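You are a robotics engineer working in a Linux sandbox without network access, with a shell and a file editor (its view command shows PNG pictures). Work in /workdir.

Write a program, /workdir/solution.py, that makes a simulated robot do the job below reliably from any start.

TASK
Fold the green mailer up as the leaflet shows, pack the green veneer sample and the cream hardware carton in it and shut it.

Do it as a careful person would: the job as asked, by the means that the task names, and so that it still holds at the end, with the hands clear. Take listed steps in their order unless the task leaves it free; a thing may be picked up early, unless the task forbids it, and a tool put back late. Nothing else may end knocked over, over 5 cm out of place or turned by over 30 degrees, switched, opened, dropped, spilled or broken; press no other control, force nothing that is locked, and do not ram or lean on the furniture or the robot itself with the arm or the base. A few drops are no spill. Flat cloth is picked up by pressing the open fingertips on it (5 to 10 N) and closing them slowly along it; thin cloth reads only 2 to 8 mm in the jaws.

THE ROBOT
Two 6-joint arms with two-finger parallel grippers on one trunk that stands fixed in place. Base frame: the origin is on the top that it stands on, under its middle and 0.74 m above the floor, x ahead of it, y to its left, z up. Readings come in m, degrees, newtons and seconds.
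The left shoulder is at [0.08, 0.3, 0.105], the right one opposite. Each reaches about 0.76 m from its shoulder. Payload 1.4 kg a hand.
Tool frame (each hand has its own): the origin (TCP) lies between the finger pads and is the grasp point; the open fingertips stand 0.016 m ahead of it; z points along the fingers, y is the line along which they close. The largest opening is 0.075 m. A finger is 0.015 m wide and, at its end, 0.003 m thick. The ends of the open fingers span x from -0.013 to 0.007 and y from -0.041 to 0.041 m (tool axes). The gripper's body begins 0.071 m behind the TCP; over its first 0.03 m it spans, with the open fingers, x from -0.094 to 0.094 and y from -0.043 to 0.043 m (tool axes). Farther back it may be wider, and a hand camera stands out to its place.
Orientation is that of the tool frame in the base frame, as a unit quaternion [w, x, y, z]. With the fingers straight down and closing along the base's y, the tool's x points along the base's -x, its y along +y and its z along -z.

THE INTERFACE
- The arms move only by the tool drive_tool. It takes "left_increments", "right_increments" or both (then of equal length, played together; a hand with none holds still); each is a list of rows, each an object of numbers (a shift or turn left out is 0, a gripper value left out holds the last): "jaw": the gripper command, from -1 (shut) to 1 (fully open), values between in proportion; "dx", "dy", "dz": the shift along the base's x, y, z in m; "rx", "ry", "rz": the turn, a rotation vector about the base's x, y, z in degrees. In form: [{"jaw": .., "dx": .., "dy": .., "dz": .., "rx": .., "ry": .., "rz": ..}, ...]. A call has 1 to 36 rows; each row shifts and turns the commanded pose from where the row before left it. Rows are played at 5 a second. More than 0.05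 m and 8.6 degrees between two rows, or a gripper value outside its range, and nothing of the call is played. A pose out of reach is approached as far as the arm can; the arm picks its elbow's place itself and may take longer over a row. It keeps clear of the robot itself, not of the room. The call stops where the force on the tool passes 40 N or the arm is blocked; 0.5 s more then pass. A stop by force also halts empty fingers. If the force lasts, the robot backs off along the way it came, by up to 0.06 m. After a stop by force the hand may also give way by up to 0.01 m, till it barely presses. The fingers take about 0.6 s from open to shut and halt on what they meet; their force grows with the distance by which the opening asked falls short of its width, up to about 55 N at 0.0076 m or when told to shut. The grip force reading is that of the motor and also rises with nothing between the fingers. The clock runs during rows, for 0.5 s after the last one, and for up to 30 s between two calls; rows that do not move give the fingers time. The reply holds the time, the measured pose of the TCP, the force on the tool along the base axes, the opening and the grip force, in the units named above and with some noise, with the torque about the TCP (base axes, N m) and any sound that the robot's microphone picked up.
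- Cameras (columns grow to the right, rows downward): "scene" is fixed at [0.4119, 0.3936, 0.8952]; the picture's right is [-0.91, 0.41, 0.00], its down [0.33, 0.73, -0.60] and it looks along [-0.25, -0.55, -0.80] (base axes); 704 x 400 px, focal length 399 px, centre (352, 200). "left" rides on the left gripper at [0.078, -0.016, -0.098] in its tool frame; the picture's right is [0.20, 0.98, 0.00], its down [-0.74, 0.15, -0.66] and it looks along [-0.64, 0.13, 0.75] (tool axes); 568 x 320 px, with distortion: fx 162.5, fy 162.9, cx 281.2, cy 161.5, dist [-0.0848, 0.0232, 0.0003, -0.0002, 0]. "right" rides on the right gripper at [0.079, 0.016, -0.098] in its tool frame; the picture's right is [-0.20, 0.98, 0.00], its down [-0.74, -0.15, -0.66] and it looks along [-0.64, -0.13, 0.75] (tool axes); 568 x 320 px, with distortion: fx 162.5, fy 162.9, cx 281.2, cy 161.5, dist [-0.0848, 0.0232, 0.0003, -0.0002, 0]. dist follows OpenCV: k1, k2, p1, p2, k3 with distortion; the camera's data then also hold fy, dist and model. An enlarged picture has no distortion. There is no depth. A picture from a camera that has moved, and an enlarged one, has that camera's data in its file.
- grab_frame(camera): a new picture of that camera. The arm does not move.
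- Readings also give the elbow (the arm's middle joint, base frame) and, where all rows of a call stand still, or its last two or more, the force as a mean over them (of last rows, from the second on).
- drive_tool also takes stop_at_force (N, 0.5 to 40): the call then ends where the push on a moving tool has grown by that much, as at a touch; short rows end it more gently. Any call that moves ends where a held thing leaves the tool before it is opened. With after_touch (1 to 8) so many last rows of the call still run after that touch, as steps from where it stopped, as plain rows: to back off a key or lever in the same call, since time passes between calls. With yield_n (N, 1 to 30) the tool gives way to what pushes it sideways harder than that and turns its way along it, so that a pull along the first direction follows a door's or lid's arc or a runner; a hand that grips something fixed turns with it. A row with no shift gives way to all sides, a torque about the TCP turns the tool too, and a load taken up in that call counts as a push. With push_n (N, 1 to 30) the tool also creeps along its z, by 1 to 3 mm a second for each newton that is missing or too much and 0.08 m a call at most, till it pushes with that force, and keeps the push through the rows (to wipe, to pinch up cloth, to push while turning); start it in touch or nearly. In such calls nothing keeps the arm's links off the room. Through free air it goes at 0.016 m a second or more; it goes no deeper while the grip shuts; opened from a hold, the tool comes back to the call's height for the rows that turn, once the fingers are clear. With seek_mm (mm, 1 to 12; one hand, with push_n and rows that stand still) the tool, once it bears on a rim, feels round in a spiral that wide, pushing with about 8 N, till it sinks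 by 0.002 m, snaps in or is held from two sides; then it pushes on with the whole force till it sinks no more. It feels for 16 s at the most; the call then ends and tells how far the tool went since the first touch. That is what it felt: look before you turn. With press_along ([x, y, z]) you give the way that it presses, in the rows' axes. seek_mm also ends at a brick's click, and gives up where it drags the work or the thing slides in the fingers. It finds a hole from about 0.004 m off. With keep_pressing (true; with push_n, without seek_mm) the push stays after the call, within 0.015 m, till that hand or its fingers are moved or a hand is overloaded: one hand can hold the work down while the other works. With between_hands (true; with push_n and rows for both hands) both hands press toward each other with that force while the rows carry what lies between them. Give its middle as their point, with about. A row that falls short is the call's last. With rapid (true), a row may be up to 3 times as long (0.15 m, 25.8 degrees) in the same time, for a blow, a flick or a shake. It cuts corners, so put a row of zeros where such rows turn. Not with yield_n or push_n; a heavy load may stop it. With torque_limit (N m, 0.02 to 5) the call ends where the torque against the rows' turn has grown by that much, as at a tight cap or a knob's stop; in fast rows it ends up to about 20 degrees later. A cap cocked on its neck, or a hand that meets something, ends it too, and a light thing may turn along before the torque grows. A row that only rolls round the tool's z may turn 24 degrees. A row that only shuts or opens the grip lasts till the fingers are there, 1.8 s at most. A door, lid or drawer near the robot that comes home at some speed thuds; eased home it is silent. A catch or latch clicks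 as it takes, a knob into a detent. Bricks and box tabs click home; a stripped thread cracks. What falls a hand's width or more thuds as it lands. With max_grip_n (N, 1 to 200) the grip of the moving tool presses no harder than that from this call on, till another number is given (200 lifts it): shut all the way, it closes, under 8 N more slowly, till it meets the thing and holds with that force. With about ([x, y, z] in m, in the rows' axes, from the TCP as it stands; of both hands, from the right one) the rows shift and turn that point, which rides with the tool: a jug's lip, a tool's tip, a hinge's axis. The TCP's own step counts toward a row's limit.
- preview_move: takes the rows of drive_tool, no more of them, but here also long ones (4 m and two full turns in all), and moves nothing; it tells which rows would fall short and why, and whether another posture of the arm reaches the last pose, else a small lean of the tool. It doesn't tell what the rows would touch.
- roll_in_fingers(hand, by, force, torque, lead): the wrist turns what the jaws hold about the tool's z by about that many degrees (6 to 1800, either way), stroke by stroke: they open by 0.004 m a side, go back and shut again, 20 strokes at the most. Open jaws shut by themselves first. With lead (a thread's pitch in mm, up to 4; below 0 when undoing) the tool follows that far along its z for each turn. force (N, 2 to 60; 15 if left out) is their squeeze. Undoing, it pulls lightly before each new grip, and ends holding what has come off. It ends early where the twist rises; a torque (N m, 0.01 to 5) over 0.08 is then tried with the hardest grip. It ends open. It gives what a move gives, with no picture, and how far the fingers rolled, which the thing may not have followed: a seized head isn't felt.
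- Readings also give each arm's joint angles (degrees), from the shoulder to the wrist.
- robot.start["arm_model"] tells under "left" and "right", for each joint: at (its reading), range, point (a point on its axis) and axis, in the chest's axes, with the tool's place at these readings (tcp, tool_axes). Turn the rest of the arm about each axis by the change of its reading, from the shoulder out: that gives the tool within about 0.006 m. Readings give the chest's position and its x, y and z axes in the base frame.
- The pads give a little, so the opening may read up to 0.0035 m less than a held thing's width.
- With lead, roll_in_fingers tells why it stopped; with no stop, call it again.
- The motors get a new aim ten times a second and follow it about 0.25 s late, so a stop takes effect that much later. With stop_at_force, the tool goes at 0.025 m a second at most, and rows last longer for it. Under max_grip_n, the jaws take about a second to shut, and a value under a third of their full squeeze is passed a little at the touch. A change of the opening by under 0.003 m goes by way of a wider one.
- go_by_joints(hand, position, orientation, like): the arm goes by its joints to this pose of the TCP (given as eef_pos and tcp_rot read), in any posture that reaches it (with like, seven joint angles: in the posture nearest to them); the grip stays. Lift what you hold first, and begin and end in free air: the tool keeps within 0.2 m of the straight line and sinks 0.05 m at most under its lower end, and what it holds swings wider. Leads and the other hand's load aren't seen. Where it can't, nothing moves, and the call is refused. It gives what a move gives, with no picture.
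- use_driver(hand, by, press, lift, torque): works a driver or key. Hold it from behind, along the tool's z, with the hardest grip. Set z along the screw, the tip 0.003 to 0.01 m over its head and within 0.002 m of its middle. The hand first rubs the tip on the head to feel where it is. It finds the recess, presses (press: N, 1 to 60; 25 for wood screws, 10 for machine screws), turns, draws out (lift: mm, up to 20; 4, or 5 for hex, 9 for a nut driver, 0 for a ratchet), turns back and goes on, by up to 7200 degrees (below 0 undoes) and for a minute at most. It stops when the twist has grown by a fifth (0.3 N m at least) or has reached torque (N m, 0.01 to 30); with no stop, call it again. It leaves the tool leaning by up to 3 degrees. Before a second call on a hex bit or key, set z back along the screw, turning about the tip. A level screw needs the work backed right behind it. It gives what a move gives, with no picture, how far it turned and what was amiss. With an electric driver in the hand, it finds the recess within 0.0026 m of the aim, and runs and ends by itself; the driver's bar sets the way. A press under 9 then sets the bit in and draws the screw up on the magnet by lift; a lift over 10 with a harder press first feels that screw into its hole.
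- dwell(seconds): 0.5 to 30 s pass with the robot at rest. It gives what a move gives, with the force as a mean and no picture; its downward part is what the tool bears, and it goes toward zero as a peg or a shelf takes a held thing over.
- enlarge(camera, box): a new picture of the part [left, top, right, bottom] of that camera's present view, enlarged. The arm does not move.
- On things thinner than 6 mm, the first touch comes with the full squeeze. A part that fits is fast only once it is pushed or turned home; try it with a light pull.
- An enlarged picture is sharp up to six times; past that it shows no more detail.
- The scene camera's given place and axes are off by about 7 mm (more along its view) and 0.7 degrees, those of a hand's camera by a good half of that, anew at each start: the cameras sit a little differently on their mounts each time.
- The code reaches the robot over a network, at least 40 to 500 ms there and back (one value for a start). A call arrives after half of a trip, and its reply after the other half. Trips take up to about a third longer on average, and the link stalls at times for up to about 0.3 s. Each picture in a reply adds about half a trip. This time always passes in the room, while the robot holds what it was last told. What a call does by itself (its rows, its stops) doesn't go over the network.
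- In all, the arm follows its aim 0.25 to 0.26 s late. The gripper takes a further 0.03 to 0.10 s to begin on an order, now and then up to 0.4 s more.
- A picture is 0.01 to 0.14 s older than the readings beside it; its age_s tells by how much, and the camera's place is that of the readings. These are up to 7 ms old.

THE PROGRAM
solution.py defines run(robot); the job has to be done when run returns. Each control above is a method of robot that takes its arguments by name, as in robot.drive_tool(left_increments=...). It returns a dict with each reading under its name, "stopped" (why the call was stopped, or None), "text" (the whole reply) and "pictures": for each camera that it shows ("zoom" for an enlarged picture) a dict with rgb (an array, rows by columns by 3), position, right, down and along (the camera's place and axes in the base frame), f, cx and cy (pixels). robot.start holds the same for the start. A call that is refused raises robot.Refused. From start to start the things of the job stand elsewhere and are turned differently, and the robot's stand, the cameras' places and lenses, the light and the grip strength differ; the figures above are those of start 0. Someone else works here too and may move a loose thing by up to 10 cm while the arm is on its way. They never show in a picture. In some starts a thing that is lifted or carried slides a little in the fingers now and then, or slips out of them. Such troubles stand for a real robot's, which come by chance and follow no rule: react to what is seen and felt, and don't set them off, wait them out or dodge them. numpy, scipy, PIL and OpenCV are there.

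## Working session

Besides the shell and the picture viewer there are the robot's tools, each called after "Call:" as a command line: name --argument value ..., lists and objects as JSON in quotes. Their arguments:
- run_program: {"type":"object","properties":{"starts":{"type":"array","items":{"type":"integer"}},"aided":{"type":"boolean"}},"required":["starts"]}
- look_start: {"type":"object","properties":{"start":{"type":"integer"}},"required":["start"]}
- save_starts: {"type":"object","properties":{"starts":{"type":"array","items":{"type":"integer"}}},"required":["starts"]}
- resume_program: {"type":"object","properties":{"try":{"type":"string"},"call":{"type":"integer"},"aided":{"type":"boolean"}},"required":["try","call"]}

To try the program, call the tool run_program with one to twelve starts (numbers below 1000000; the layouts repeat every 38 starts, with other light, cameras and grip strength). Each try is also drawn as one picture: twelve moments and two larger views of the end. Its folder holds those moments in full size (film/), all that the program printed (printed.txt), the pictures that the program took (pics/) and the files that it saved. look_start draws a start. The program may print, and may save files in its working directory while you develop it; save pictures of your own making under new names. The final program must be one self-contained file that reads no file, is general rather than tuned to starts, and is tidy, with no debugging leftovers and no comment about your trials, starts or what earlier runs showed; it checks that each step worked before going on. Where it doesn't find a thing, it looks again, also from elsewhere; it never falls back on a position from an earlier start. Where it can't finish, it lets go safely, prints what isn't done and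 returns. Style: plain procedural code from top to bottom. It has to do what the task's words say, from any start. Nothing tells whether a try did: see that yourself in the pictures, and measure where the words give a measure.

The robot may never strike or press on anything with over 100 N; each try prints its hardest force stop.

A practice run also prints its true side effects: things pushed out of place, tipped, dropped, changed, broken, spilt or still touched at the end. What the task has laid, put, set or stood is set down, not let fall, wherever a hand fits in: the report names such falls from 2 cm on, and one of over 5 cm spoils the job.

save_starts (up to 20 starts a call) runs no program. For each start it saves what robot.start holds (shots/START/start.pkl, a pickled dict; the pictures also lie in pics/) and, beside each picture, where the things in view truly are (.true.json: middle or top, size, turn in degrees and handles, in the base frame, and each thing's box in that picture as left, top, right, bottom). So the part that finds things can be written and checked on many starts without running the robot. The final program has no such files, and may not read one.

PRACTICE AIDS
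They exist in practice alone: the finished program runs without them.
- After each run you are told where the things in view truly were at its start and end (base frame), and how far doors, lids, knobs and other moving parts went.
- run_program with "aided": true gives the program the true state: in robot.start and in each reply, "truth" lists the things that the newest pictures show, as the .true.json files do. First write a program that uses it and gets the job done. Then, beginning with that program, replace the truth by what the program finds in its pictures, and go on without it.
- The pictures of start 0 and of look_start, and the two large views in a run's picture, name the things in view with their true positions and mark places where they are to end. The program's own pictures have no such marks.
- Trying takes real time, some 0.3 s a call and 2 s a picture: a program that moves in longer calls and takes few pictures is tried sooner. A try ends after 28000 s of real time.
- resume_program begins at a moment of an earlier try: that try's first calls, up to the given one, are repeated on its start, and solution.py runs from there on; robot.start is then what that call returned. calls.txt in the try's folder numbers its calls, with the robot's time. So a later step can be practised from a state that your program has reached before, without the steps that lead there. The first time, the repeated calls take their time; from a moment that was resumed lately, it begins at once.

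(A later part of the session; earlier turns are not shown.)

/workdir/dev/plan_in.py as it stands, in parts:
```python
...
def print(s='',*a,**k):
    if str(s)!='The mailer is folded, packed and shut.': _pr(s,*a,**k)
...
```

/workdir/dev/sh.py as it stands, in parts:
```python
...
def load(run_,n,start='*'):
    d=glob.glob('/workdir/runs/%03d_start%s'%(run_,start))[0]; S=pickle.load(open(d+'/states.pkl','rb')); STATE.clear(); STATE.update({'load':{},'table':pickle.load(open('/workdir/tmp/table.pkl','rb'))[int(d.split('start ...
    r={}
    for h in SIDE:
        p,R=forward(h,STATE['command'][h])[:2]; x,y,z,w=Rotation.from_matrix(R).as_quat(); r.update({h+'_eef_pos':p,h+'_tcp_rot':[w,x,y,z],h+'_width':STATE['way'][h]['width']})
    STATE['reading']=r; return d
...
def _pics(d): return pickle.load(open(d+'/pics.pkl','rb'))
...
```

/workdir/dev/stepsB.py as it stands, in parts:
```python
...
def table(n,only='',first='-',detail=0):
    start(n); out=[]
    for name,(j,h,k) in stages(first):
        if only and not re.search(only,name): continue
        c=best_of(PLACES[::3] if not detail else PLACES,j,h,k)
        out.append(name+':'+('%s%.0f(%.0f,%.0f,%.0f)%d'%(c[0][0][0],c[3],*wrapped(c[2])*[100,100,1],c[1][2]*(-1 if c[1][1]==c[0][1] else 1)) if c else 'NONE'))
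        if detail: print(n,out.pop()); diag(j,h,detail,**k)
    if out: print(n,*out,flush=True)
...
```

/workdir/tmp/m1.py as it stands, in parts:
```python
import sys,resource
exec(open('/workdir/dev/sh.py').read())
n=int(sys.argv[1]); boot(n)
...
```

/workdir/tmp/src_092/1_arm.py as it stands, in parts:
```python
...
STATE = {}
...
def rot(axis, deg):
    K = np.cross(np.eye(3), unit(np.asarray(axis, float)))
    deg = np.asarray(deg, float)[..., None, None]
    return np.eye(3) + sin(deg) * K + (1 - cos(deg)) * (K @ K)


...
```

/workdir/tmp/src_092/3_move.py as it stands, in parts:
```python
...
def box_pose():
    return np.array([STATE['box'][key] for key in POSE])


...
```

```bash
cd /workdir && ./lt 92 201 0-85 160-176| cut -c1-3500; cat src/7_look.py src/8b_items.py
```

```text
cal#17 r 5 off [2 1.2 -0.8]; ! 19 stopped in row 9 (left hand): the force on the tool passed its limit at 40 N; cal#36 l 10 off [4.4 3.2 -0.5]; TROUBLE#55 the veneer sample is not to be found locate; state; .59 le580 l[0 0 -1]F[-1 1 -1]w75; loc#66 h [57 -41 75] e [-2 2 1]; TROUBLE#66 there is no place where both hands reach the mailer best_place; plan l5(29,-44,-72) -1 85; plan l10(30,-39,-60) -1 100; loc#83 v [4 -27 95] e [-207 -374 -87]; drag16(-10,12); TROUBLE#83 no hand can slide it drag; state
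TROUBLE#167 the veneer sample is not to be found locate; state; .171 le580 l[0 0 0]F[-1 -1 -1]w75; drag17(-10,-16); TROUBLE#174 the left arm finds no free way drag>rest>travel; state
# ---------------------------------------------------------------- looking

def choose_rest(hand):
    """A posture with the hand high, out of the way and far from the room's wall."""
    q = lattice((-40, -25, -10, 15, -60), (-30, -15, -50, 0), (105, 85), [75], [90], [0])
    toward_wall = seen_from('table', arm_balls(hand, q, OPEN)[..., :3])[1].max(-1)
    merit = np.minimum(arm_room(hand, q, OPEN), 0.03) - 0.02 * np.maximum(toward_wall - 0.52, 0) - 0.003 * (q[:, 1] < -40)
    STATE['rest'][hand] = q[merit.argmax()]


def rest(hand):
    """Take the hand out of the way; where the other hand bars its way and holds nothing, that one goes first."""
    if abs(STATE['command'][hand] - STATE['rest'][hand]).max() > 3:
        barred = not STATE['hold'] and not route(hand, STATE['rest'][hand], OPEN)
        for arm in [OTHER[hand]] * barred + [hand]:
            travel(arm, way_at(arm, STATE['rest'][arm]))


def viewpoints(hand, target, farthest=0.45, steepest=60):
    """Some postures in free air from which the hand's camera sees the target past the fingers."""
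    distance, heading, tilt, roll, aside = STATE['chance'].uniform([farthest / 2 + 0.01, 0, 0, 0, -30], [farthest, 360, steepest, 360, 30], (6000, 5)).T
    sight = rot(Z, heading) @ rot(Y, tilt) @ rot(Z, roll) @ tool_axes(-Z, X)
    R = sight @ rot(X, aside) @ rot(Y, 14)
    q = true_inverse(hand, target - distance[:, None] * sight[:, :, 2] - R @ STATE['mount'][hand][0], R)
    q = q[joint_room(q) > 8][:600]
    gaps = arm_gaps(hand, q, OPEN, STATE['box'], arm_balls(OTHER[hand], joints(OTHER[hand]), OPEN))
    return q[(gaps > np.clip(gaps.max(0, initial=0) - 0.005, 0.005, 0.025)).all(1)][:80]


def imagined(hand, q):
    """The hand's camera as it would be in the posture."""
    balls = np.vstack([POST, arm_balls(hand, q, OPEN), arm_balls(OTHER[hand], joints(OTHER[hand]), OPEN)])
    return hand_camera(dict(STATE['camera'][hand], q=q, robot=balls))


def insight(cam, free):
    """How much a picture from the camera would tell about the free values."""
    frames = panel_frames(STATE['box'])
    outline = outline_in_view(frames, cam)
    J = np.hstack(edge_motion(frames, cam, list(free), *outline)) * np.r_[list(free.values()), cam['sigma']] / slack(cam, outline[1])[:, None]
    return -np.log(np.diag(np.linalg.inv(0.05 * J.T @ J + np.eye(J.shape[1])))[:len(free)] + 0.002).sum()


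def go_to_best(hand, q, scores):
    for i in np.argsort(scores)[::-1][:6]:
        if route(hand, q[i], OPEN):
            return travel(hand, way_at(hand, q[i]))
    raise Trouble('the %s hand finds no place to look from' % hand)


def mailer_views(hand):
    return viewpoints(hand, put(np.array([[0, 0.01, 0.05 * sin(STATE['box']['back'])]]), box_pose())[0])


def close_up():
    """The scene camera's enlarged picture of the mailer, in a list that is empty where it is out of view."""
    cam = dict(STATE['camera']['scene'], p=STATE['scene'][0], R=STATE['scene'][1])
    uv, size = project(cam, rim_points(panel_frames(STATE['box']))), cam['rgb'].shape[1::-1]
    low, high = np.clip([uv.min(0) - 22, uv.max(0) + 22], 0, size).astype(int).tolist()
    if min(np.subtract(high, low)) < 30:
        return []
    return [view_of('scene', STATE['robot'].enlarge(camera='scene', box=low + high)['pictures']['zoom'])]


def measure(cams, unsure=()):
    """Fit the mailer to the pictures; the unsure panels may stand at any angle. Gives how well the pictures agree."""
    free = dict({name: 8 if name in unsure else 2 for name in NAMES[1:] if abs(STATE['box'][name]) > 3 or name in unsure + ('lid',)},
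                x=0.006, y=0.006, yaw=2.5)
    before, best = STATE['box'], -1
    for names, far in ((unsure, False), (unsure + POSE, False), (unsure + POSE, True), (tuple(free), False)):
        box, fitted, _ = fit_box(match_green(before, cams, names, far), cams, free, (10, 6, 4, 3, 3))
        if agreement(fitted) > best:
            STATE['box'], best = box, agreement(fitted)
        if best > 0.7 and names != unsure:
            break
    return best


def look(*unsure, hand=None):
    """Measure the mailer with a free hand's camera; where the picture does not agree, look again from elsewhere."""
    hand = OTHER[STATE['hold'][0]] if STATE['hold'] else hand or nearer_hand(box_pose())
    free, cams, before = dict(dict.fromkeys(unsure, 15), x=0.006, y=0.006, yaw=2.5), [], STATE['box']
    for enough in (0.68, 0.62, 0.5):
        q = mailer_views(hand)
        away = abs(q - STATE['command'][hand]).max(1, initial=0)
        merits = [insight(imagined(hand, posture), free) for posture in q] + np.minimum(away, 90) / (15 if cams else -60)
        with suppress(Trouble):
            go_to_best(hand, q, merits)
        cams = [snap(hand)] + cams + close_up() * (not cams)
        STATE['box'] = before
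        share = measure(cams, unsure)
        if share > enough:
            return
        if share < 0.4:
            STATE['box'] = before
    raise Trouble('the mailer does not look as expected')


def mailer_moved(hand):
    """Take a quick look from where the hand is: has somebody moved the mailer?"""
    before, pose = STATE['box'], box_pose()
    share = measure([snap(hand)] + close_up())
    moved = share > 0.5 and (abs(wrapped(box_pose() - pose)) > [0.012, 0.012, 6]).any()
    STATE['box'] = lying_at(box_pose() if moved else pose, before)
    if share < 0.3:
        raise Trouble('the mailer is not where it was')
    return moved


def nearer_hand(place):
    return 'left' if place[1] > 0 else 'right'


def fit_sighting(cam):
    """The mailer, the camera and its doubt, fitted to a picture from a wrist that may be several degrees off; or None."""
    for pitch, lean in ((0, 0), (6, 0), (-6, 0), (0, 5), (0, -5), (6, 5), (6, -5), (-6, 5), (-6, -5)):
        trial = hand_camera(dict(cam, q=cam['q'] + [0, 0, 0, pitch, lean, 0], sigma=[0.01] * 3 + [4] * 3))
        box = match_green(STATE['box'], [trial], POSE)
        box, (fitted,), doubt = fit_box(box, [trial], dict(front=4 if box['front'] > 3 else 0.1, back=0.1))
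        if agreement([fitted]) > 0.6:
            return box, fitted, doubt[2:, 2:]
    return None


def calibrate(hand, count):
    """Look at the mailer from several postures, to find it and the arm's errors."""
    enough = len(STATE['sightings']) + count
    for _ in range(count + 4):
        used = [cam['q'] for cam, *_ in STATE['sightings'] if cam['name'] == hand]
        q = mailer_views(hand)
        sight = np.array([len(outline_in_view(panel_frames(STATE['box']), imagined(hand, posture))[0]) for posture in q])
        novelty = np.min([np.linalg.norm((q - old) * [1, 1, 1, 1, 1, 0.5], axis=1) for old in used + [joints(hand)]], 0)
        with suppress(Trouble):
            go_to_best(hand, q, sight * novelty ** bool(used))
        cam = snap(hand)
        sighting = fit_sighting(cam)
        if sighting:
            box, fitted, doubt = sighting
            R, t = panel_frames(box)['base']
            STATE['sightings'].append((cam, len(STATE['places']) - 1, (fitted['p'] - t) @ R, R.T @ fitted['R'], doubt))
            STATE['places'] = list(solve_errors(STATE['sightings'], STATE['places']))
            STATE['box'] = lying_at(STATE['places'][-1], box)
        if len(STATE['sightings']) == enough:
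            return
    raise Trouble('the %s hand does not see the mailer well' % hand)


def find_mailer():
    """Find the blank and the leaflet, then set the arms' and the scene camera's errors right."""
    STATE['camera'] = {name: view_of(name, picture) for name, picture in STATE['robot'].start['pictures'].items()}
    blanks, leaflets = [], []
    for turn in range(2):
        cam = snap('scene') if turn else STATE['camera']['scene']
        blanks.append(find_blank(cam))
        seen, score = max(blanks, key=lambda found: found[1])
        leaflets.append(find_leaflet(cam, seen))
        STATE.update(box=lying_at(seen, FLAT), leaflet=max(leaflets, key=lambda found: found[1])[0], places=[seen])
        STATE['table'] = find_table([cam, STATE['camera']['scene']])
        for hand in SIDE:
            choose_rest(hand)
        for hand in SIDE:
            with suppress(Trouble):
                rest(hand)
    if score < 0.25:
        raise Trouble('the mailer is not in view')
    close = close_up()
    for hand in (nearer_hand(seen), OTHER[nearer_hand(seen)]):
        calibrate(hand, 5)
        rest(hand)
    R, t = panel_frames(match_green(lying_at(seen, FLAT), close, POSE))['base']
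    turn = rot(Z, STATE['box']['yaw']) @ R.T
    p = box_pose() * [1, 1, 0] + turn @ (cam['p'] - t)
    fitted = fit_box(STATE['box'], [dict(close[0], p=p, R=turn @ cam['R'], pivot=p, sigma=[0.007] * 3 + [0.7] * 3)], {})[1][0]
    STATE['scene'] = fitted['p'], fitted['R']
    cams = [dict(view, p=fitted['p'], R=fitted['R']) for view in (cam, STATE['camera']['scene'])]
    STATE['leaflet'] = max((find_leaflet(view, box_pose()) for view in cams), key=lambda found: found[1])[0]
    STATE['table'] = find_table(cams + [hand_camera(view) for view, *_ in STATE['sightings']])
    for hand in SIDE:
        choose_rest(hand)


def in_sight(cam, points):
    """Which points on the table the camera sees well."""
    uv, ray = project(cam, points), points - cam['p']
    sharp = cam['fx'] * -ray[:, 2] / (ray * ray).sum(1) > 220
    within = (ray @ cam['R'][:, 2] > 0.05) & (uv > 12).all(1) & (uv < np.subtract(cam['rgb'].shape[1::-1], 12)).all(1)
    return sharp & within & ~hidden_by(cam['robot'], cam['p'], points) & (panel_hits(panel_frames(STATE['box']), cam['p'], points) > 1).all(0)


def well_in_sight(cam, points):
    """Which points the camera sees along with what lies round them."""
    around = points[:, None] + 0.035 * np.array([0 * X, X, Y, -X, -Y])
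    return in_sight(cam, around.reshape(-1, 3)).reshape(-1, 5).all(1)


def locate(name, hand=None):
    """Look for the item, first where it was last seen, till two pictures agree on where it lies."""
    release()
    spots = lattice(np.arange(-0.3, 0.8, 0.02), np.arange(-0.9, 0.9, 0.02), [0.016])
    reach = np.min([np.linalg.norm(spots - foot_of(arm), axis=1) for arm in SIDE], 0)
    spots = spots[(on_table(spots) > -0.05) & (leaflet_distance(spots) > 0.01) & (reach < 0.76) & (reach > 0.08)
                  & (card_distance(panel_frames(STATE['box']), spots) > 0.015)]
    for other in set(STATE['items']) - {name}:
        spots = spots[np.linalg.norm(spots[:, :2] - STATE['items'][other][:2], axis=1) > 0.06]
    unseen = spots[(on_table(spots) > 0) & (seen_from('leaflet', spots)[1] < 0.05)]
    guess = STATE['items'].get(name, STATE['last seen'].get(name))
    near = box_pose() + rot(Z, STATE['leaflet'][2]) @ [0.38 if name == 'hardware carton' else -0.38, 0.06, 0] if guess is None else guess
    for _ in range(20):
        if guess is None and not len(unseen):
            break
        target = unseen[np.linalg.norm(unseen[:, :2] - near[:2], axis=1).argmin()] if guess is None else guess * [1, 1, 0]
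        eye = hand if hand and guess is not None else nearer_hand(target)
        q = viewpoints(eye, target) if guess is None else viewpoints(eye, target, 0.33, 55)
        if guess is None:
            wanted = unseen[np.argsort(np.linalg.norm(unseen - target, axis=1))[:300:2]]
            unseen = unseen[np.linalg.norm(unseen - target, axis=1) > 0.03]
        else:
            wanted = put(lattice(np.linspace(-0.06, 0.06, 7), np.linspace(-0.03, 0.03, 5), [0.016]), guess)
        try:
            go_to_best(eye, q, [well_in_sight(imagined(eye, posture), wanted).sum() for posture in q])
        except Trouble:
            guess = None
            continue
        cam = snap(eye)
        unseen = unseen[~well_in_sight(cam, unseen)]
        found = find_item(cam, name, spots[in_sight(cam, spots)])
        if found is not None and guess is not None and np.hypot(*(found - guess)[:2]) < 0.012 and abs(sin(found[2] - guess[2])) < 0.15:
            STATE['items'][name] = STATE['last seen'][name] = np.r_[found[:2], found[2] + 180 * round((guess[2] - found[2]) / 180)]
            return
        guess = found
    raise Trouble('the %s is not to be found' % name)


def see_packed(name, hand):
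    """Look into the mailer, and count the item as packed if the veneer's pattern or the carton's cream shows at its height."""
    top = CARD + sum(ITEMS[item][2] for item in STATE['packed'] + [name])
    points = put(lattice(np.linspace(-0.035, 0.035, 24), np.linspace(-0.015, 0.015, 8), [top]), box_pose())
    q = viewpoints(hand, points.mean(0), 0.36, 50)
    go_to_best(hand, q, [in_sight(imagined(hand, posture), points).sum() - abs(posture - joints(hand)).max() / 7 for posture in q])
    cam = snap(hand)
    red, green, blue = np.moveaxis(np.log(cam['rgb'] + 15), -1, 0)
    if name == 'veneer sample':
        like = abs(cv2.GaussianBlur(green, (0, 0), 1) - cv2.GaussianBlur(green, (0, 0), 3)) > 0.02
    else:
        like = (green - red < 0.06) & (red - blue > 0.035)
    seen = sample(like.astype(np.float32), project(cam, points[None]))[0, in_sight(cam, points)]
    if len(seen) > 20 and seen.mean() > 0.35:
        STATE['packed'].append(name)


# ---------------------------------------------------------------- the items

def grasp(turn, lean):
    """The grip across an item's middle, in its own axes."""
    return step([0, 0, 0.003], rot(Z, turn) @ leaning(lean, 0, 0), 0)


def pick_path(shut):
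    astride = dict(shut, width=OPEN)
    return [backed_off(astride, 0.05), dict(astride, pace=0.015)] + [shut] * 5 + [backed_off(shut, 0.035, Z)]


def put_path(shut, floor, over):
    """The item goes down from the height over onto the floor; the jaws open and rise again."""
    down = backed_off(shut, floor, Z)
    loose = dict(down, width=0.062)
    return [backed_off(shut, over, Z), backed_off(down, 0.01, Z), dict(down, pace=0.005), down, loose, loose, backed_off(loose, over - floor, Z)]


def item_gaps(name, poses, margin):
    """How far the item, at each pose, lies within the table's edge and beyond a margin round the robot and the other things."""
    corners = put(lattice([-0.5, 0, 0.5], [-0.5, 0.5], [0]) * ITEMS[name], poses)
    others = np.vstack([item_balls(), POST[:1], [[*foot_of(hand)[:2], 0, 0.04 + margin] for hand in SIDE]])
    return np.stack([on_table(corners).min(-1), leaflet_distance(corners).min(-1) - margin,
                     card_distance(panel_frames(STATE['box']), corners).min(-1) - margin,
                     ball_gap(with_radii(corners, [margin] * 6), others)], -1)


def free_spots(name, poses, margin):
    return item_gaps(name, poses, margin).min(-1) > 0


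def grips_on(name):
    """The hands and grips that reach the item, with their room. Where it lies too cramped, it is first drawn out."""
    grips = list(product(SIDE, (0, 180), (0, 15, 30, -15, -30)))
    for _ in range(3):
        pose = STATE['last seen'][name] = STATE['items'].pop(name)
        shifts = lattice(*[np.arange(-8, 9) * 0.02] * 2, [0])
        free = item_gaps(name, pose + np.linspace(0.3 * shifts, shifts, 4), 0.003) > np.minimum(item_gaps(name, pose, 0.003), 0)
        poses = pose + np.vstack([0 * Z, shifts[free.all((0, 2))]])
        rooms = np.array([room_at(hand, pick_path(grasp(turn, lean)), poses, 15) for hand, turn, lean in grips])
        if rooms[:, 0].max() > 3:
            STATE['items'][name] = pose
            return [(*option, room) for option, room in zip(grips, rooms[:, 0]) if room > 3]
        merits = rooms.max(0) * (1 + free_spots(name, poses, 0.022)) - 80 * np.linalg.norm(poses - pose, axis=1)
        goal = poses[merits.argmax()]
        if (goal == pose).all():
            STATE['items'][name] = pose
            break
        drag(ITEMS[name] * lattice([0, 0.3, -0.3], [0, 0.25, -0.25], [1]), pose, goal)
        STATE['last seen'][name] = goal
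        locate(name)
    raise Trouble('no hand can grip the %s' % name)


def rise(hand, height):
    """Take the shut hand straight up to the height, if the arm reaches that far."""
    way = STATE['way'][hand] = dict(STATE['way'][hand], width=0)
    higher = backed_off(way, max(0, height - way['p'][2]), Z)
    if joint_room(postures(hand, [higher])[0]) > 1:
        move(hand, [higher])


def carry(hand, way):
    """Carry the item to the waypoint, and keep it low as far as the mailer allows."""
    low = dict(way, p=np.r_[way['p'][:2], min(way['p'][2], STATE['way'][hand]['p'][2])])
    line = np.linspace(STATE['command'][hand], postures(hand, [low])[0], 15)
    to_mailer = card_distance(panel_frames(STATE['box']), true_forward(hand, line)[0])
    count = np.cumprod(np.minimum(to_mailer - 0.08, arm_room(hand, line, OPEN, STATE['box'])) > 0.015).sum()
    if count > 2:
        travel(hand, way_at(hand, line[count - 1], 0))
    rise(hand, way['p'][2])
    travel(hand, way)


def move_item(name, hand, shut, path, spot=None):
    """Take the item from the table and set it down by the path, at the spot or in the mailer. Where that fails, it goes back."""
    pose = STATE['items'].pop(name)
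    pick, ways = at_pose(pick_path(shut), pose), on_box(path) if spot is None else at_pose(path, spot)
    visit(hand, pick[:-1], max_grip_n=35)
    if abs(opening(hand) - ITEMS[name][1]) > 0.005:
        raise Trouble('the %s is not in the jaws' % name)
    STATE.update(carried=name, grips={hand: ITEMS[name][1] - 0.007}, load={hand: (item_points(name) - shut['p']) @ shut['R']})
    try:
        move(hand, pick[-1:])
        carry(hand, ways[0])
        if spot is None and mailer_moved(hand):
            ways = on_box(path)
            travel(hand, ways[0])
        move(hand, ways[1:4])
    except Trouble:
        STATE['grips'] = {}
        if abs(opening(hand) - ITEMS[name][1]) < 0.005:
            rise(hand, ways[0]['p'][2])
            visit(hand, at_pose(put_path(shut, 0, 0.035), pose))
        STATE['last seen'][name] = np.r_[STATE['way'][hand]['p'][:2], pose[2]]
        raise
    finally:
        STATE.update(grips={}, load={})
    move(hand, ways[4:])


def put_aside(name, track):
    """Lay the item aside if it is near the blank's track or where the hands will work."""
    work = np.linspace(track[-1, :2], [0.24, 0], 8)
    frames = panel_frames(FLAT)

    def distance(poses):
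        seen = (poses[:, None] - track) * [1, 1, 0]
        to_blank = card_distance(frames, np.einsum('nki,kij->nkj', seen, rot(Z, track[:, 2]))).min(1) - 0.1
        return 1000 * np.minimum(np.minimum(to_blank, 0.5 * (np.linalg.norm(poses[:, None, :2] - work, axis=2).min(1) - 0.43)), 0.02)
    if name in STATE['items'] and distance(STATE['items'][name][None])[0] > -10:
        return
    if name not in STATE['items']:
        locate(name)
    spots = lattice(np.arange(-0.3, 0.7, 0.03), np.arange(-0.84, 0.85, 0.03), range(0, 360, 45))
    options, pose = grips_on(name), STATE['items'].pop(name)
    spots = spots[free_spots(name, spots, 0.035)]
    merit, best, choice = distance(spots) - 20 * np.linalg.norm(wrapped(spots - pose) * [1, 1, 0.001], axis=1), distance(pose[None])[0] + 15, None
    for hand, turn, lean, room in options:
        behind_post = (spots[:, 0] < 0.13) & (spots[:, 1] * SIDE[hand] < 0.33)
        room = room_at(hand, put_path(grasp(turn, lean), 0, 0.045)[::3], spots, min(room, 12) * ~behind_post)
        scores = merit + 3 * (room - 12) - abs(lean) / 10 - 999 * (room <= 0)
        if scores.max() > best:
            best, choice = scores.max(), (hand, grasp(turn, lean), spots[scores.argmax()])
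    STATE['items'][name] = pose
    if choice:
        hand, shut, spot = choice
        rest(OTHER[hand])
        move_item(name, hand, shut, put_path(shut, 0, 0.045), spot)
        STATE['items'][name] = spot


def put_in(name):
    """Set the item into the mailer, on what is there already."""
    if name not in STATE['items']:
        locate(name)
    floor = CARD + sum(ITEMS[other][2] for other in STATE['packed'])
    options = grips_on(name)
    options = [option for option in options if option[3] >= min(5, max(room for *_, room in options))]
    jobs = [(hand, (turn, lean), put_path(grasp(turn + flip, lean), floor, 0.085))
            for hand, turn, lean, _ in options if lean >= min(0, max(option[2] for option in options)) for flip in (0, 180)]
    hand, (turn, lean), ways, _ = arrange(jobs, lambda hold, side: [])
    release()
    look(hand=hand)
    rest(OTHER[hand])
    locate(name, hand)
    STATE['worker'] = hand
    move_item(name, hand, grasp(turn, lean), ways)
```

View /workdir/runs/092_start206/film.png

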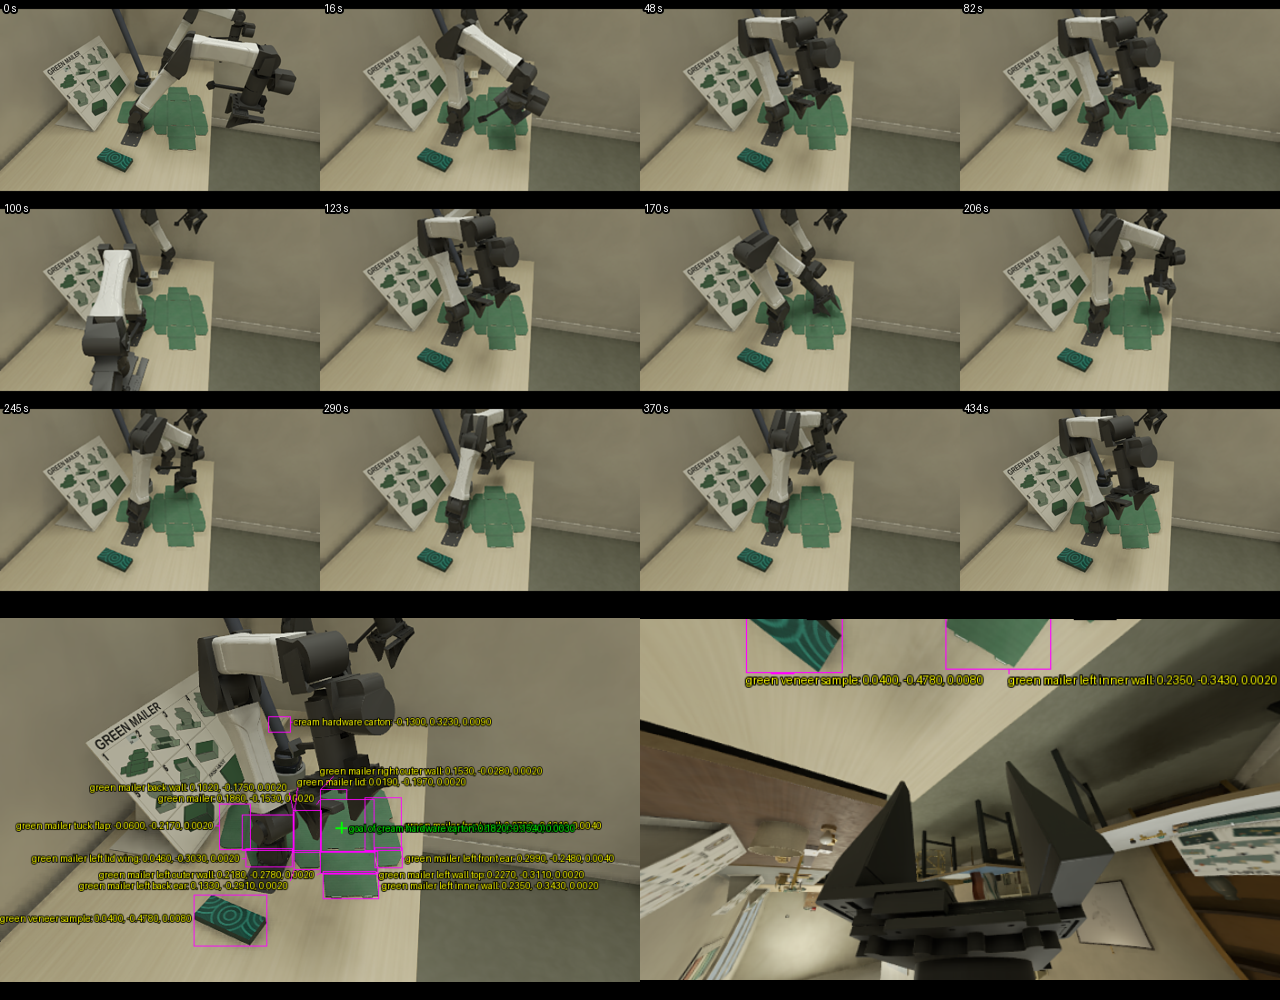

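View /workdir/runs/092_start201/film.png

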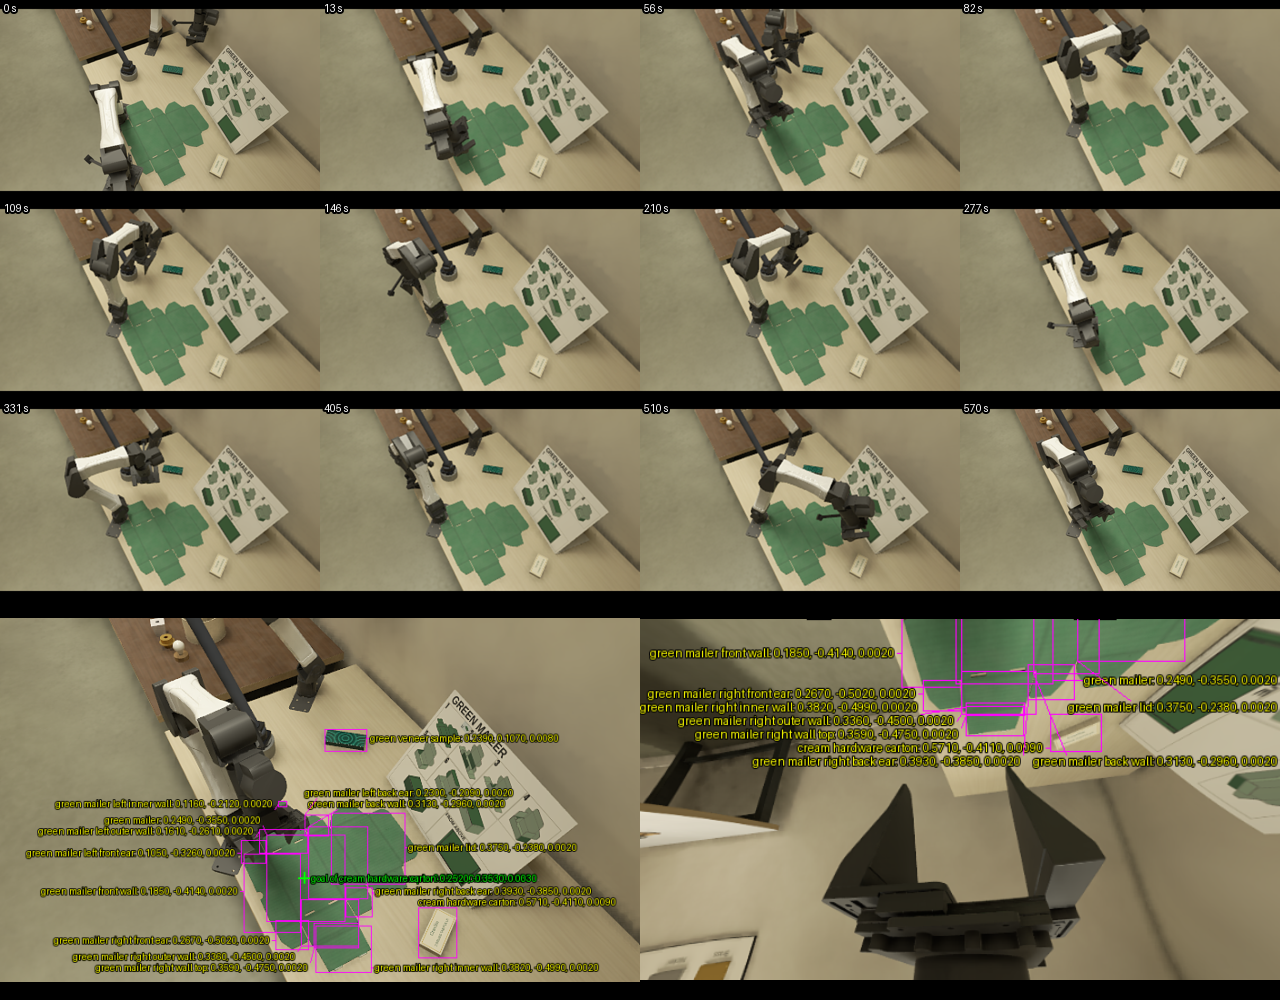

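```bash
cd /workdir && cat src/4b_find.py; grep -n "def leaflet_distance" -B32 -A45 src/2_box.py; cat > tmp/m2.py <<'E'
exec(open('/workdir/dev/sh.py').read())
for s,ns in ((201,(3,8,18,40,60,174)),(206,(40,66,82))):
    d=glob.glob('/workdir/runs/092_start%d'%s)[0]
    P=_pics(d); T={}
    for p in P: T.update(p[4])
    t=T.get('leaflet'); print(s,'true leaflet',t and np.r_[t['centre'][:2]-0.0965*rot(Z,t['yaw'])[:2,1],t['yaw']], 'table',pickle.load(open('/workdir/tmp/table.pkl','rb'))[s%38])
    for n in ns:
        try: load(92,n,s); print(n,STATE.get('leaflet'),STATE['table'],box_pose(),STATE['rest'],STATE['items'],STATE['command']['left'])
        except Exception as e: print(n,repr(e))
E
python3 tmp/m2.py
```

```text
# ---------------------------------------------------------------- finding things

def rays(cam, uv):
    K = np.array([[cam['fx'], 0, cam['cx']], [0, cam['fy'], cam['cy']], [0, 0, 1]])
    flat = cv2.undistortPoints(uv.astype(float)[:, None], K, np.array(cam['dist'], float))[:, 0]
    return np.c_[flat, np.ones(len(flat))] @ cam['R'].T


def clear_view(cam):
    """A picture that is 1 where the robot does not hide the view and 0 elsewhere."""
    height, width = cam['rgb'].shape[:2]
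    rows, columns = np.arange(1.5, height, 4), np.arange(1.5, width, 4)
    ray = rays(cam, lattice(rows, columns)[:, ::-1])
    ends = cam['p'] + ray * (cam['p'][2] / np.maximum(-ray[:, 2:], 0.05))
    clear = ~hidden_by(cam['robot'], cam['p'], ends).reshape(len(rows), -1)
    clear[[0, -1]] = clear[:, [0, -1]] = False
    return cv2.resize(clear.astype(np.float32), (width, height), interpolation=cv2.INTER_NEAREST)


def best_pose(score, poses, steps, tries=12):
    """The pose that scores highest, and its score: the best of the given ones are refined in ever smaller steps."""
    scores = np.concatenate([score(part) for part in np.array_split(poses, len(poses) // 5000 + 1)])
    poses = poses[np.argsort(-scores)[:tries]]
    for share in (0.7, 0.5, 0.35, 0.25, 0.15, 0.1, 0.05):
        near = poses[:, None] + share * np.array(steps) * lattice(*[(0, -1, 1)] * 3)
        scores = score(near.reshape(-1, 3)).reshape(len(poses), -1)
        poses = near[np.arange(len(poses)), scores.argmax(1)]
    return poses[scores.max(1).argmax()], scores.max()


def green_pattern(cam, green, plain, threshold, mask=1):
    """A score for poses, up to 1 where the first points fall on green and the others do not."""
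    image = cv2.GaussianBlur(np.tanh((greenness(cam['rgb']) - threshold) / 0.05) * clear_view(cam) * mask, (0, 0), 1)
    points, weights = np.vstack([green, plain]), np.repeat([0.5 / len(green), -0.5 / len(plain)], [len(green), len(plain)])
    return lambda poses: sample(image, project(cam, put(points, poses))) @ weights


def find_blank(cam):
    spots = lattice(np.arange(-0.245, 0.25, 0.035), np.arange(-0.14, 0.32, 0.035), [CARD])
    distance = card_distance(panel_frames(FLAT), spots)
    score = green_pattern(cam, spots[distance < 0.001], spots[abs(distance - 0.02) < 0.017], 0.09)
    places = lattice(np.arange(-0.1, 0.7, 0.025), np.arange(-0.7, 0.7, 0.025), [0])
    near = cv2.dilate(greenness(cam['rgb']), np.ones((41, 41)))
    places = places[sample(near, project(cam, places[None]))[0] > 0.09]
    return best_pose(score, (places[:, None] + lattice([0], [0], range(-180, 180, 10))).reshape(-1, 3), (0.025, 0.025, 10))


def find_leaflet(cam, blank):
    """The leaflet faces the blank and is known by its nine green drawings. Its pose is that of its foot edge; it leans back toward v."""
    def on_board(spots):
        return np.array(spots) / 1000 @ [[1, 0, 0], [0, cos(63), sin(63)]]
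    drawings = [(-153, 214), (-52, 225), (50, 222), (149, 225), (-156, 130), (-51, 133), (48, 138), (-100, 50), (102, 46)]
    paper = [(-102, 245), (0, 240), (100, 240), (-102, 135), (-7, 145), (115, 135), (170, 135), (-15, 48), (20, 48), (-180, 48),
             (185, 48), (-175, 180), (-85, 182), (50, 182), (150, 175), (-185, 85), (0, 90), (150, 100), (50, 280), (180, 280)]
    off_blank = 1 - cv2.dilate(silhouette(cam, lying_at(blank, FLAT)), np.ones((7, 7)))
    score = green_pattern(cam, on_board(drawings), on_board(paper), np.median(greenness(cam['rgb'])) + 0.055, off_blank)
    yaws = lattice(blank[:1], blank[1:2], range(-180, 180, 6))
    poses = put(lattice(np.arange(-0.25, 0.25, 0.015), np.arange(0.18, 0.5, 0.015), [0]), yaws) + yaws[:, None] * Z
    return best_pose(score, poses.reshape(-1, 3), (0.015, 0.015, 6))


def find_table(cams):
    """The pose of the table's front edge, straight ahead of the leaflet: the line where the top's even colour ends."""
    edge = lattice(np.linspace(-0.5, 0.5, 80), [0], [0])
    views = [(cam, np.log(cam['rgb'] + 15), clear_view(cam) * (greenness(cam['rgb']) < 0.1)) for cam in cams]

    def score(poses):
        total = 0
        for cam, image, clear in views:
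            outside, inside, deeper = (project(cam, put(edge + offset * Y, poses)) for offset in (-0.007, 0.007, 0.05))
            across, within = (np.minimum(np.linalg.norm(sample(image, uv) - sample(image, inside), axis=2), 0.25) for uv in (outside, deeper))
            total += ((across - 0.7 * within) * sample(clear, inside) * sample(clear, deeper)).mean(1)
        return total
    turned = STATE['leaflet'] + lattice([0], [0], np.arange(-16, 16, 0.5))
    poses = put(lattice([0], np.arange(-0.66, -0.38, 0.004), [0]), turned) + turned[:, None] * Z
    return best_pose(score, poses.reshape(-1, 3), (0.002, 0.002, 0.5))[0]


def silhouette(cam, box, scale=1):
    """A picture, at that scale, that is 1 where the mailer is."""
    shape = np.zeros(np.rint(np.multiply(cam['rgb'].shape[:2], scale)).astype(int), np.uint8)
    corners = np.clip((project(cam, rim_points(panel_frames(box))) + 0.5) * scale * 8 - 4, -2e4, 2e4).astype(np.int32)
    for outline in np.split(corners, np.flatnonzero(np.diff(RIM[:, 0])) + 1):
        cv2.fillPoly(shape, [outline], 1, shift=3)
    return shape


def match_green(box, cams, names, far=False):
    """Change the named values till the mailer covers the green in the pictures best; it may have moved far."""
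    views = []
    for cam in cams:
        scale = min(1, 300 * np.linalg.norm(cam['p'] - [box['x'], box['y'], 0]) / cam['fx'])
        green = np.tanh((greenness(cam['rgb']) - 0.085) / 0.04) * clear_view(cam)
        if STATE['packed']:
            contents = project(cam, put(lattice([-0.08, 0.08], [-0.045, 0.045], [0.015, 0.04]), box_pose()))
            cv2.fillConvexPoly(green, cv2.convexHull(contents.astype(np.int32)), 0)
        views.append((cam, scale, cv2.resize(green, None, fx=scale, fy=scale, interpolation=cv2.INTER_AREA)))

    def cover(trial):
        total = sum(green[silhouette(cam, trial, scale) > 0].sum() for cam, scale, green in views)
        return total - 0.25 * sum(abs(trial[name] - box[name]) * (1000 if name in 'xy' else 1) for name in box)
    shifts = lattice(*[np.arange(-6, 7) * 0.02] * 2, range(-30, 31, 15)) if far else [0 * Z]
    best = max((lying_at(shift + [box[name] for name in POSE], box) for shift in shifts), key=cover)
    for size in (4, 2, 2, 1):
        for name in names:
            values = best[name] + size * (0.0025 if name in 'xy' else 1.5) * np.arange(-3, 4)
            if name in PANELS and size > 1:
                values = np.r_[best[name], 0:115:8]
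            best = max((dict(best, **{name: value}) for value in values), key=cover)
    return best


def find_item(cam, name, spots):
    """The item's pose near one of the spots, known by the four edges of its top and by its colour; None if it is not there."""
    if not len(spots):
        return None
    size, image = ITEMS[name], np.log(cam['rgb'] + 15)
    normals = np.array([X, Y, -X, -Y])[:, None]
    rim = (normals / 2 + np.cross(Z, normals) * np.linspace(-0.42, 0.42, 7)[:, None] + Z) * size
    slope = np.linalg.norm(np.gradient(image, axis=(0, 1)), axis=(0, 3))
    busy = np.log(cv2.GaussianBlur(np.minimum(slope, 0.1), (0, 0), 1.5) + 0.005)
    bare = cv2.erode(clear_view(cam) * (1 - silhouette(cam, STATE['box'])), np.ones((5, 5)))

    def at(picture, points, poses):
        values = sample(picture, project(cam, put(points.reshape(-1, 3), poses)))
        return values.reshape(len(poses), 4, 7, -1).mean(2)

    def beside(picture, poses):
        seen, values = (at(layer, rim + 0.025 * normals, poses) for layer in (bare, (picture.T * bare.T).T))
        return values + (1 - seen) * values.sum(1, keepdims=True) / np.maximum(seen.sum(1, keepdims=True), 1.2)

    def outlined(poses):
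        edge, inside, around = np.sort([at(busy, rim, poses), at(busy, rim * [0.5, 0.4, 1], poses), beside(busy, poses)], 2)[..., 0]
        return 0.8 * edge @ [0.4, 0.3, 0.2, 0.1] + 0.2 * inside.mean(1) - around @ [0.3, 0.3, 0.3, 0.1]

    def tinted(poses):
        around = beside(image, poses)
        ground = np.median(around, 1, keepdims=True)
        even = np.sort(abs(around - ground).max(2), 1)[:, 2] < 0.35
        r, g, b = (at(image, rim * [0.6, 0.6, 1], poses) - ground).T
        if name == 'veneer sample':
            return even & ((g - r).mean(0) > 0.1) & ((b - r).mean(0) > 0.7 * (g - r).mean(0))
        return even & (abs(g - r).max(0) < 0.09) & (abs(r - 0.2).max(0) < 0.35)

    def edges(poses):
        contrast = np.linalg.norm(at(image, rim + 0.0016 * normals, poses) - at(image, rim - 0.0016 * normals, poses), axis=2)
        return np.log(np.minimum(np.sort(contrast, 1), 0.4) + 0.01) @ [0.4, 0.3, 0.2, 0.1]
    poses = (spots[:, None] * [1, 1, 0] + lattice([0, 0.01], [0, 0.01], range(0, 180, 15))).reshape(-1, 3)
    pose, plainness = best_pose(lambda poses: outlined(poses) + 3 * tinted(poses) - 3, poses, (0.01, 0.01, 15), 40)
    poses = pose + lattice(*[np.arange(-5, 6)] * 3) * [0.002, 0.002, 2]
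    pose = best_pose(lambda poses: edges(poses) + 2 * outlined(poses), poses, (0.002, 0.002, 2))[0]
    return pose if plainness + edges(pose[None])[0] > (-0.6 if name == 'veneer sample' else -1.15) else None


56-        panel = PANELS[name]
57-        R, t = frames[panel['parent']]
58-        turn = rot(panel['axis'], box[name])
59-        frames[name] = (R @ turn, t + R @ (panel['hinge'] - turn @ panel['hinge']))
60-    return frames
61-
62-
63-def beyond_outline(name, points):
64-    return (points[..., :2] @ PANELS[name]['normals'].T - PANELS[name]['limits']).max(-1)
65-
66-
67-def card_distance(frames, points, names=NAMES):
68-    distance = np.inf
69-    for name in names:
70-        flat = (points - frames[name][1]) @ frames[name][0]
71-        distance = np.minimum(distance, np.hypot(np.maximum(beyond_outline(name, flat), 0), flat[..., 2] - CARD / 2))
72-    return distance - CARD / 2
73-
74-
75-def ball_gap(balls, others):
76-    """The least gap between each set of balls and the others."""
77-    c, o = balls[..., :3], np.swapaxes(others, -1, -2)
78-    squares = (c * c).sum(-1)[..., None] - 2 * c @ o[..., :3, :] + (o[..., :3, :] ** 2).sum(-2, keepdims=True)
79-    return (np.sqrt(np.maximum(squares, 0)) - balls[..., 3:] - o[..., 3:, :]).min((-1, -2), initial=1)
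80-
81-
82-def seen_from(name, points):
83-    """The points along the leaflet's or the table's front edge, behind that edge and above the table."""
84-    x, y, yaw = STATE[name]
85-    return np.moveaxis((points - [x, y, 0]) @ rot(Z, yaw), -1, 0)
86-
87-
88:def leaflet_distance(points):
89-    """The distance to the leaflet, to the wall behind it and to what stands beside the table."""
90-    (a, b, z), (aside, behind, _) = seen_from('leaflet', points), seen_from('table', points)
91-    beyond = np.array([z * cos(63) - b * sin(63), abs(a) - 0.21, z - 0.265])
92-    leaflet = np.hypot(np.maximum(beyond[::2].max(0), 0), np.maximum(beyond[1], 0)) + np.minimum(beyond.max(0), 0)
93-    return np.min([leaflet, 0.73 - behind, 0.77 - abs(aside)], 0)
94-
95-
96-def on_table(points):
97-    """How far the points lie within the table's top."""
98-    aside, behind, _ = seen_from('table', points)
99-    return np.min([0.54 - abs(aside), behind, 0.68 - behind], 0)
100-
101-
102-def item_points(name):
103-    return lattice([-0.4, -0.13, 0.13, 0.4], [-0.27, 0.27], [0.2]) * ITEMS[name]
104-
105-
106-def item_balls():
107-    """Balls that cover the items that lie on the table."""
108-    return np.vstack([np.zeros((0, 4))] + [with_radii(put(item_points(name), pose), [0.018] * 8) for name, pose in STATE['items'].items()])
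109-
110-
111-def body_gap(hand, q):
112-    """How far the hand's corners keep from the upper arm and from the arms' feet, beyond what the robot itself allows."""
113-    p, R, places, axes = forward(hand, q)
114-    motor = places[..., 4:5, :] + 0.067 * SIDE[hand] * axes[..., 4:5, :]
115-    corners = np.concatenate([p[..., None, :] + HULL[:, :3] * [1, SIDE[hand], 1] @ np.swapaxes(R, -1, -2), motor], -2)
116-    radii = np.r_[HULL[:, 3], 0.017]
117-    upper = with_radii(np.linspace(places[..., 1, :], places[..., 2, :], 6, axis=-2)[..., :5, :], [0.063, 0.06, 0.055, 0.045, 0.04])
118-    beyond = np.maximum(abs(np.where(Y, abs(corners), corners) - [0.06, 0.3, 0]) - [0.062, 0.127, 0.08], 0)
119-    return np.minimum(ball_gap(with_radii(corners, radii), upper), (np.linalg.norm(beyond, axis=-1) - radii).min(-1))
120-
121-
122-def arm_gaps(hand, q, width, box=None, other=None):
123-    """The gaps between the arm and itself, the post, the things, and if given the mailer's panels and the other arm."""
124-    balls = arm_balls(hand, q, width)
125-    c, r = balls[..., :3], balls[..., 3]
126-    ahead = ((c[..., 11, :] - foot_of(hand)) * rot(Z, -SIDE[hand] * q[..., 0])[..., 0]).sum(-1)
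127-    gaps = [body_gap(hand, q), ahead - 0.04,
128-            ball_gap(np.delete(balls, 15, -2), np.vstack([POST, item_balls(), [*foot_of(OTHER[hand]), 0.1]])),
129-            (c[..., 2] - r)[..., 10:].min(-1), np.delete(leaflet_distance(c) - r, [15, 16], -1).min(-1) - 0.008]
130-    if box is not None:
131-        frames = panel_frames(box)
132-        if hand in STATE['load']:
133-            p, R = true_forward(hand, q)[:2]
201 true leaflet [  0.51   -0.169 -53.   ] table [  0.21  -0.52 -45.  ]
3 [  0.521  -0.163 -50.4  ] [  0.159  -0.379 -58.625] [  0.247  -0.345 -49.   ] {'left': array([-25, -30, 105,  75,  90,   0]), 'right': array([-40, -30, 105,  75,  90,   0])} {} [-25.    -30.    105.     75.012  90.      0.   ]
8 [  0.522  -0.158 -49.5  ] [  0.15   -0.371 -59.375] [  0.247  -0.345 -49.   ] {'left': array([-40, -30, 105,  75,  90,   0]), 'right': array([-40, -30, 105,  75,  90,   0])} {} [-40.    -30.    105.     75.012  90.     -0.   ]
18 [  0.522  -0.158 -49.5  ] [  0.15   -0.371 -59.375] [  0.246  -0.357 -47.757] {'left': array([-40, -30, 105,  75,  90,   0]), 'right': array([-40, -30, 105,  75,  90,   0])} {} [-40.    -30.    105.     75.012  90.     -0.   ]
40 [  0.524  -0.169 -49.8  ] [  0.197  -0.504 -45.35 ] [  0.25   -0.354 -47.529] {'left': array([ 15,   0, 105,  75,  90,   0]), 'right': array([-40, -30, 105,  75,  90,   0])} {} [-40.    -30.    105.     75.012  90.     -0.   ]
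60 [  0.524  -0.169 -49.8  ] [  0.197  -0.504 -45.35 ] [  0.25   -0.354 -47.529] {'left': array([ 15,   0, 105,  75,  90,   0]), 'right': array([-40, -30, 105,  75,  90,   0])} {} [-40.138 -28.089  94.314  84.559  89.361  -0.219]
174 [  0.524  -0.169 -49.8  ] [  0.197  -0.504 -45.35 ] [  0.25   -0.354 -47.529] {'left': array([ 15,   0, 105,  75,  90,   0]), 'right': array([-40, -30, 105,  75,  90,   0])} {} [-39.969 -28.31   94.582  84.333  89.502  -0.085]
206 true leaflet [-0.101 -0.154 89.   ] table [ 0.367 -0.136 90.   ]
40 [-0.124 -0.163 84.9  ] [ 0.347 -0.163 89.4  ] [  0.198  -0.15  101.406] {'left': array([-40, -30, 105,  75,  90,   0]), 'right': array([-40, -30, 105,  75,  90,   0])} {'veneer sample': array([  0.019,  -0.482, 166.5  ])} [-44.767 -22.343 129.292  79.834  74.282  87.015]
66 [-0.124 -0.163 84.9  ] [ 0.347 -0.163 89.4  ] [  0.187  -0.154 101.782] {'left': array([-40, -30, 105,  75,  90,   0]), 'right': array([-40, -30, 105,  75,  90,   0])} {'veneer sample': array([  0.019,  -0.482, 166.5  ]), 'hardware carton': array([ -0.15,   0.33, 270.  ])} [-40.    -30.    105.     75.012  90.      0.   ]
82 [-0.124 -0.163 84.9  ] [ 0.347 -0.163 89.4  ] [  0.182  -0.154 102.133] {'left': array([-40, -30, 105,  75,  90,   0]), 'right': array([-40, -30, 105,  75,  90,   0])} {'veneer sample': array([  0.019,  -0.482, 166.5  ]), 'hardware carton': array([ -0.15,   0.33, 270.  ])} [-40.    -30.    105.     75.012  90.      0.   ]
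```

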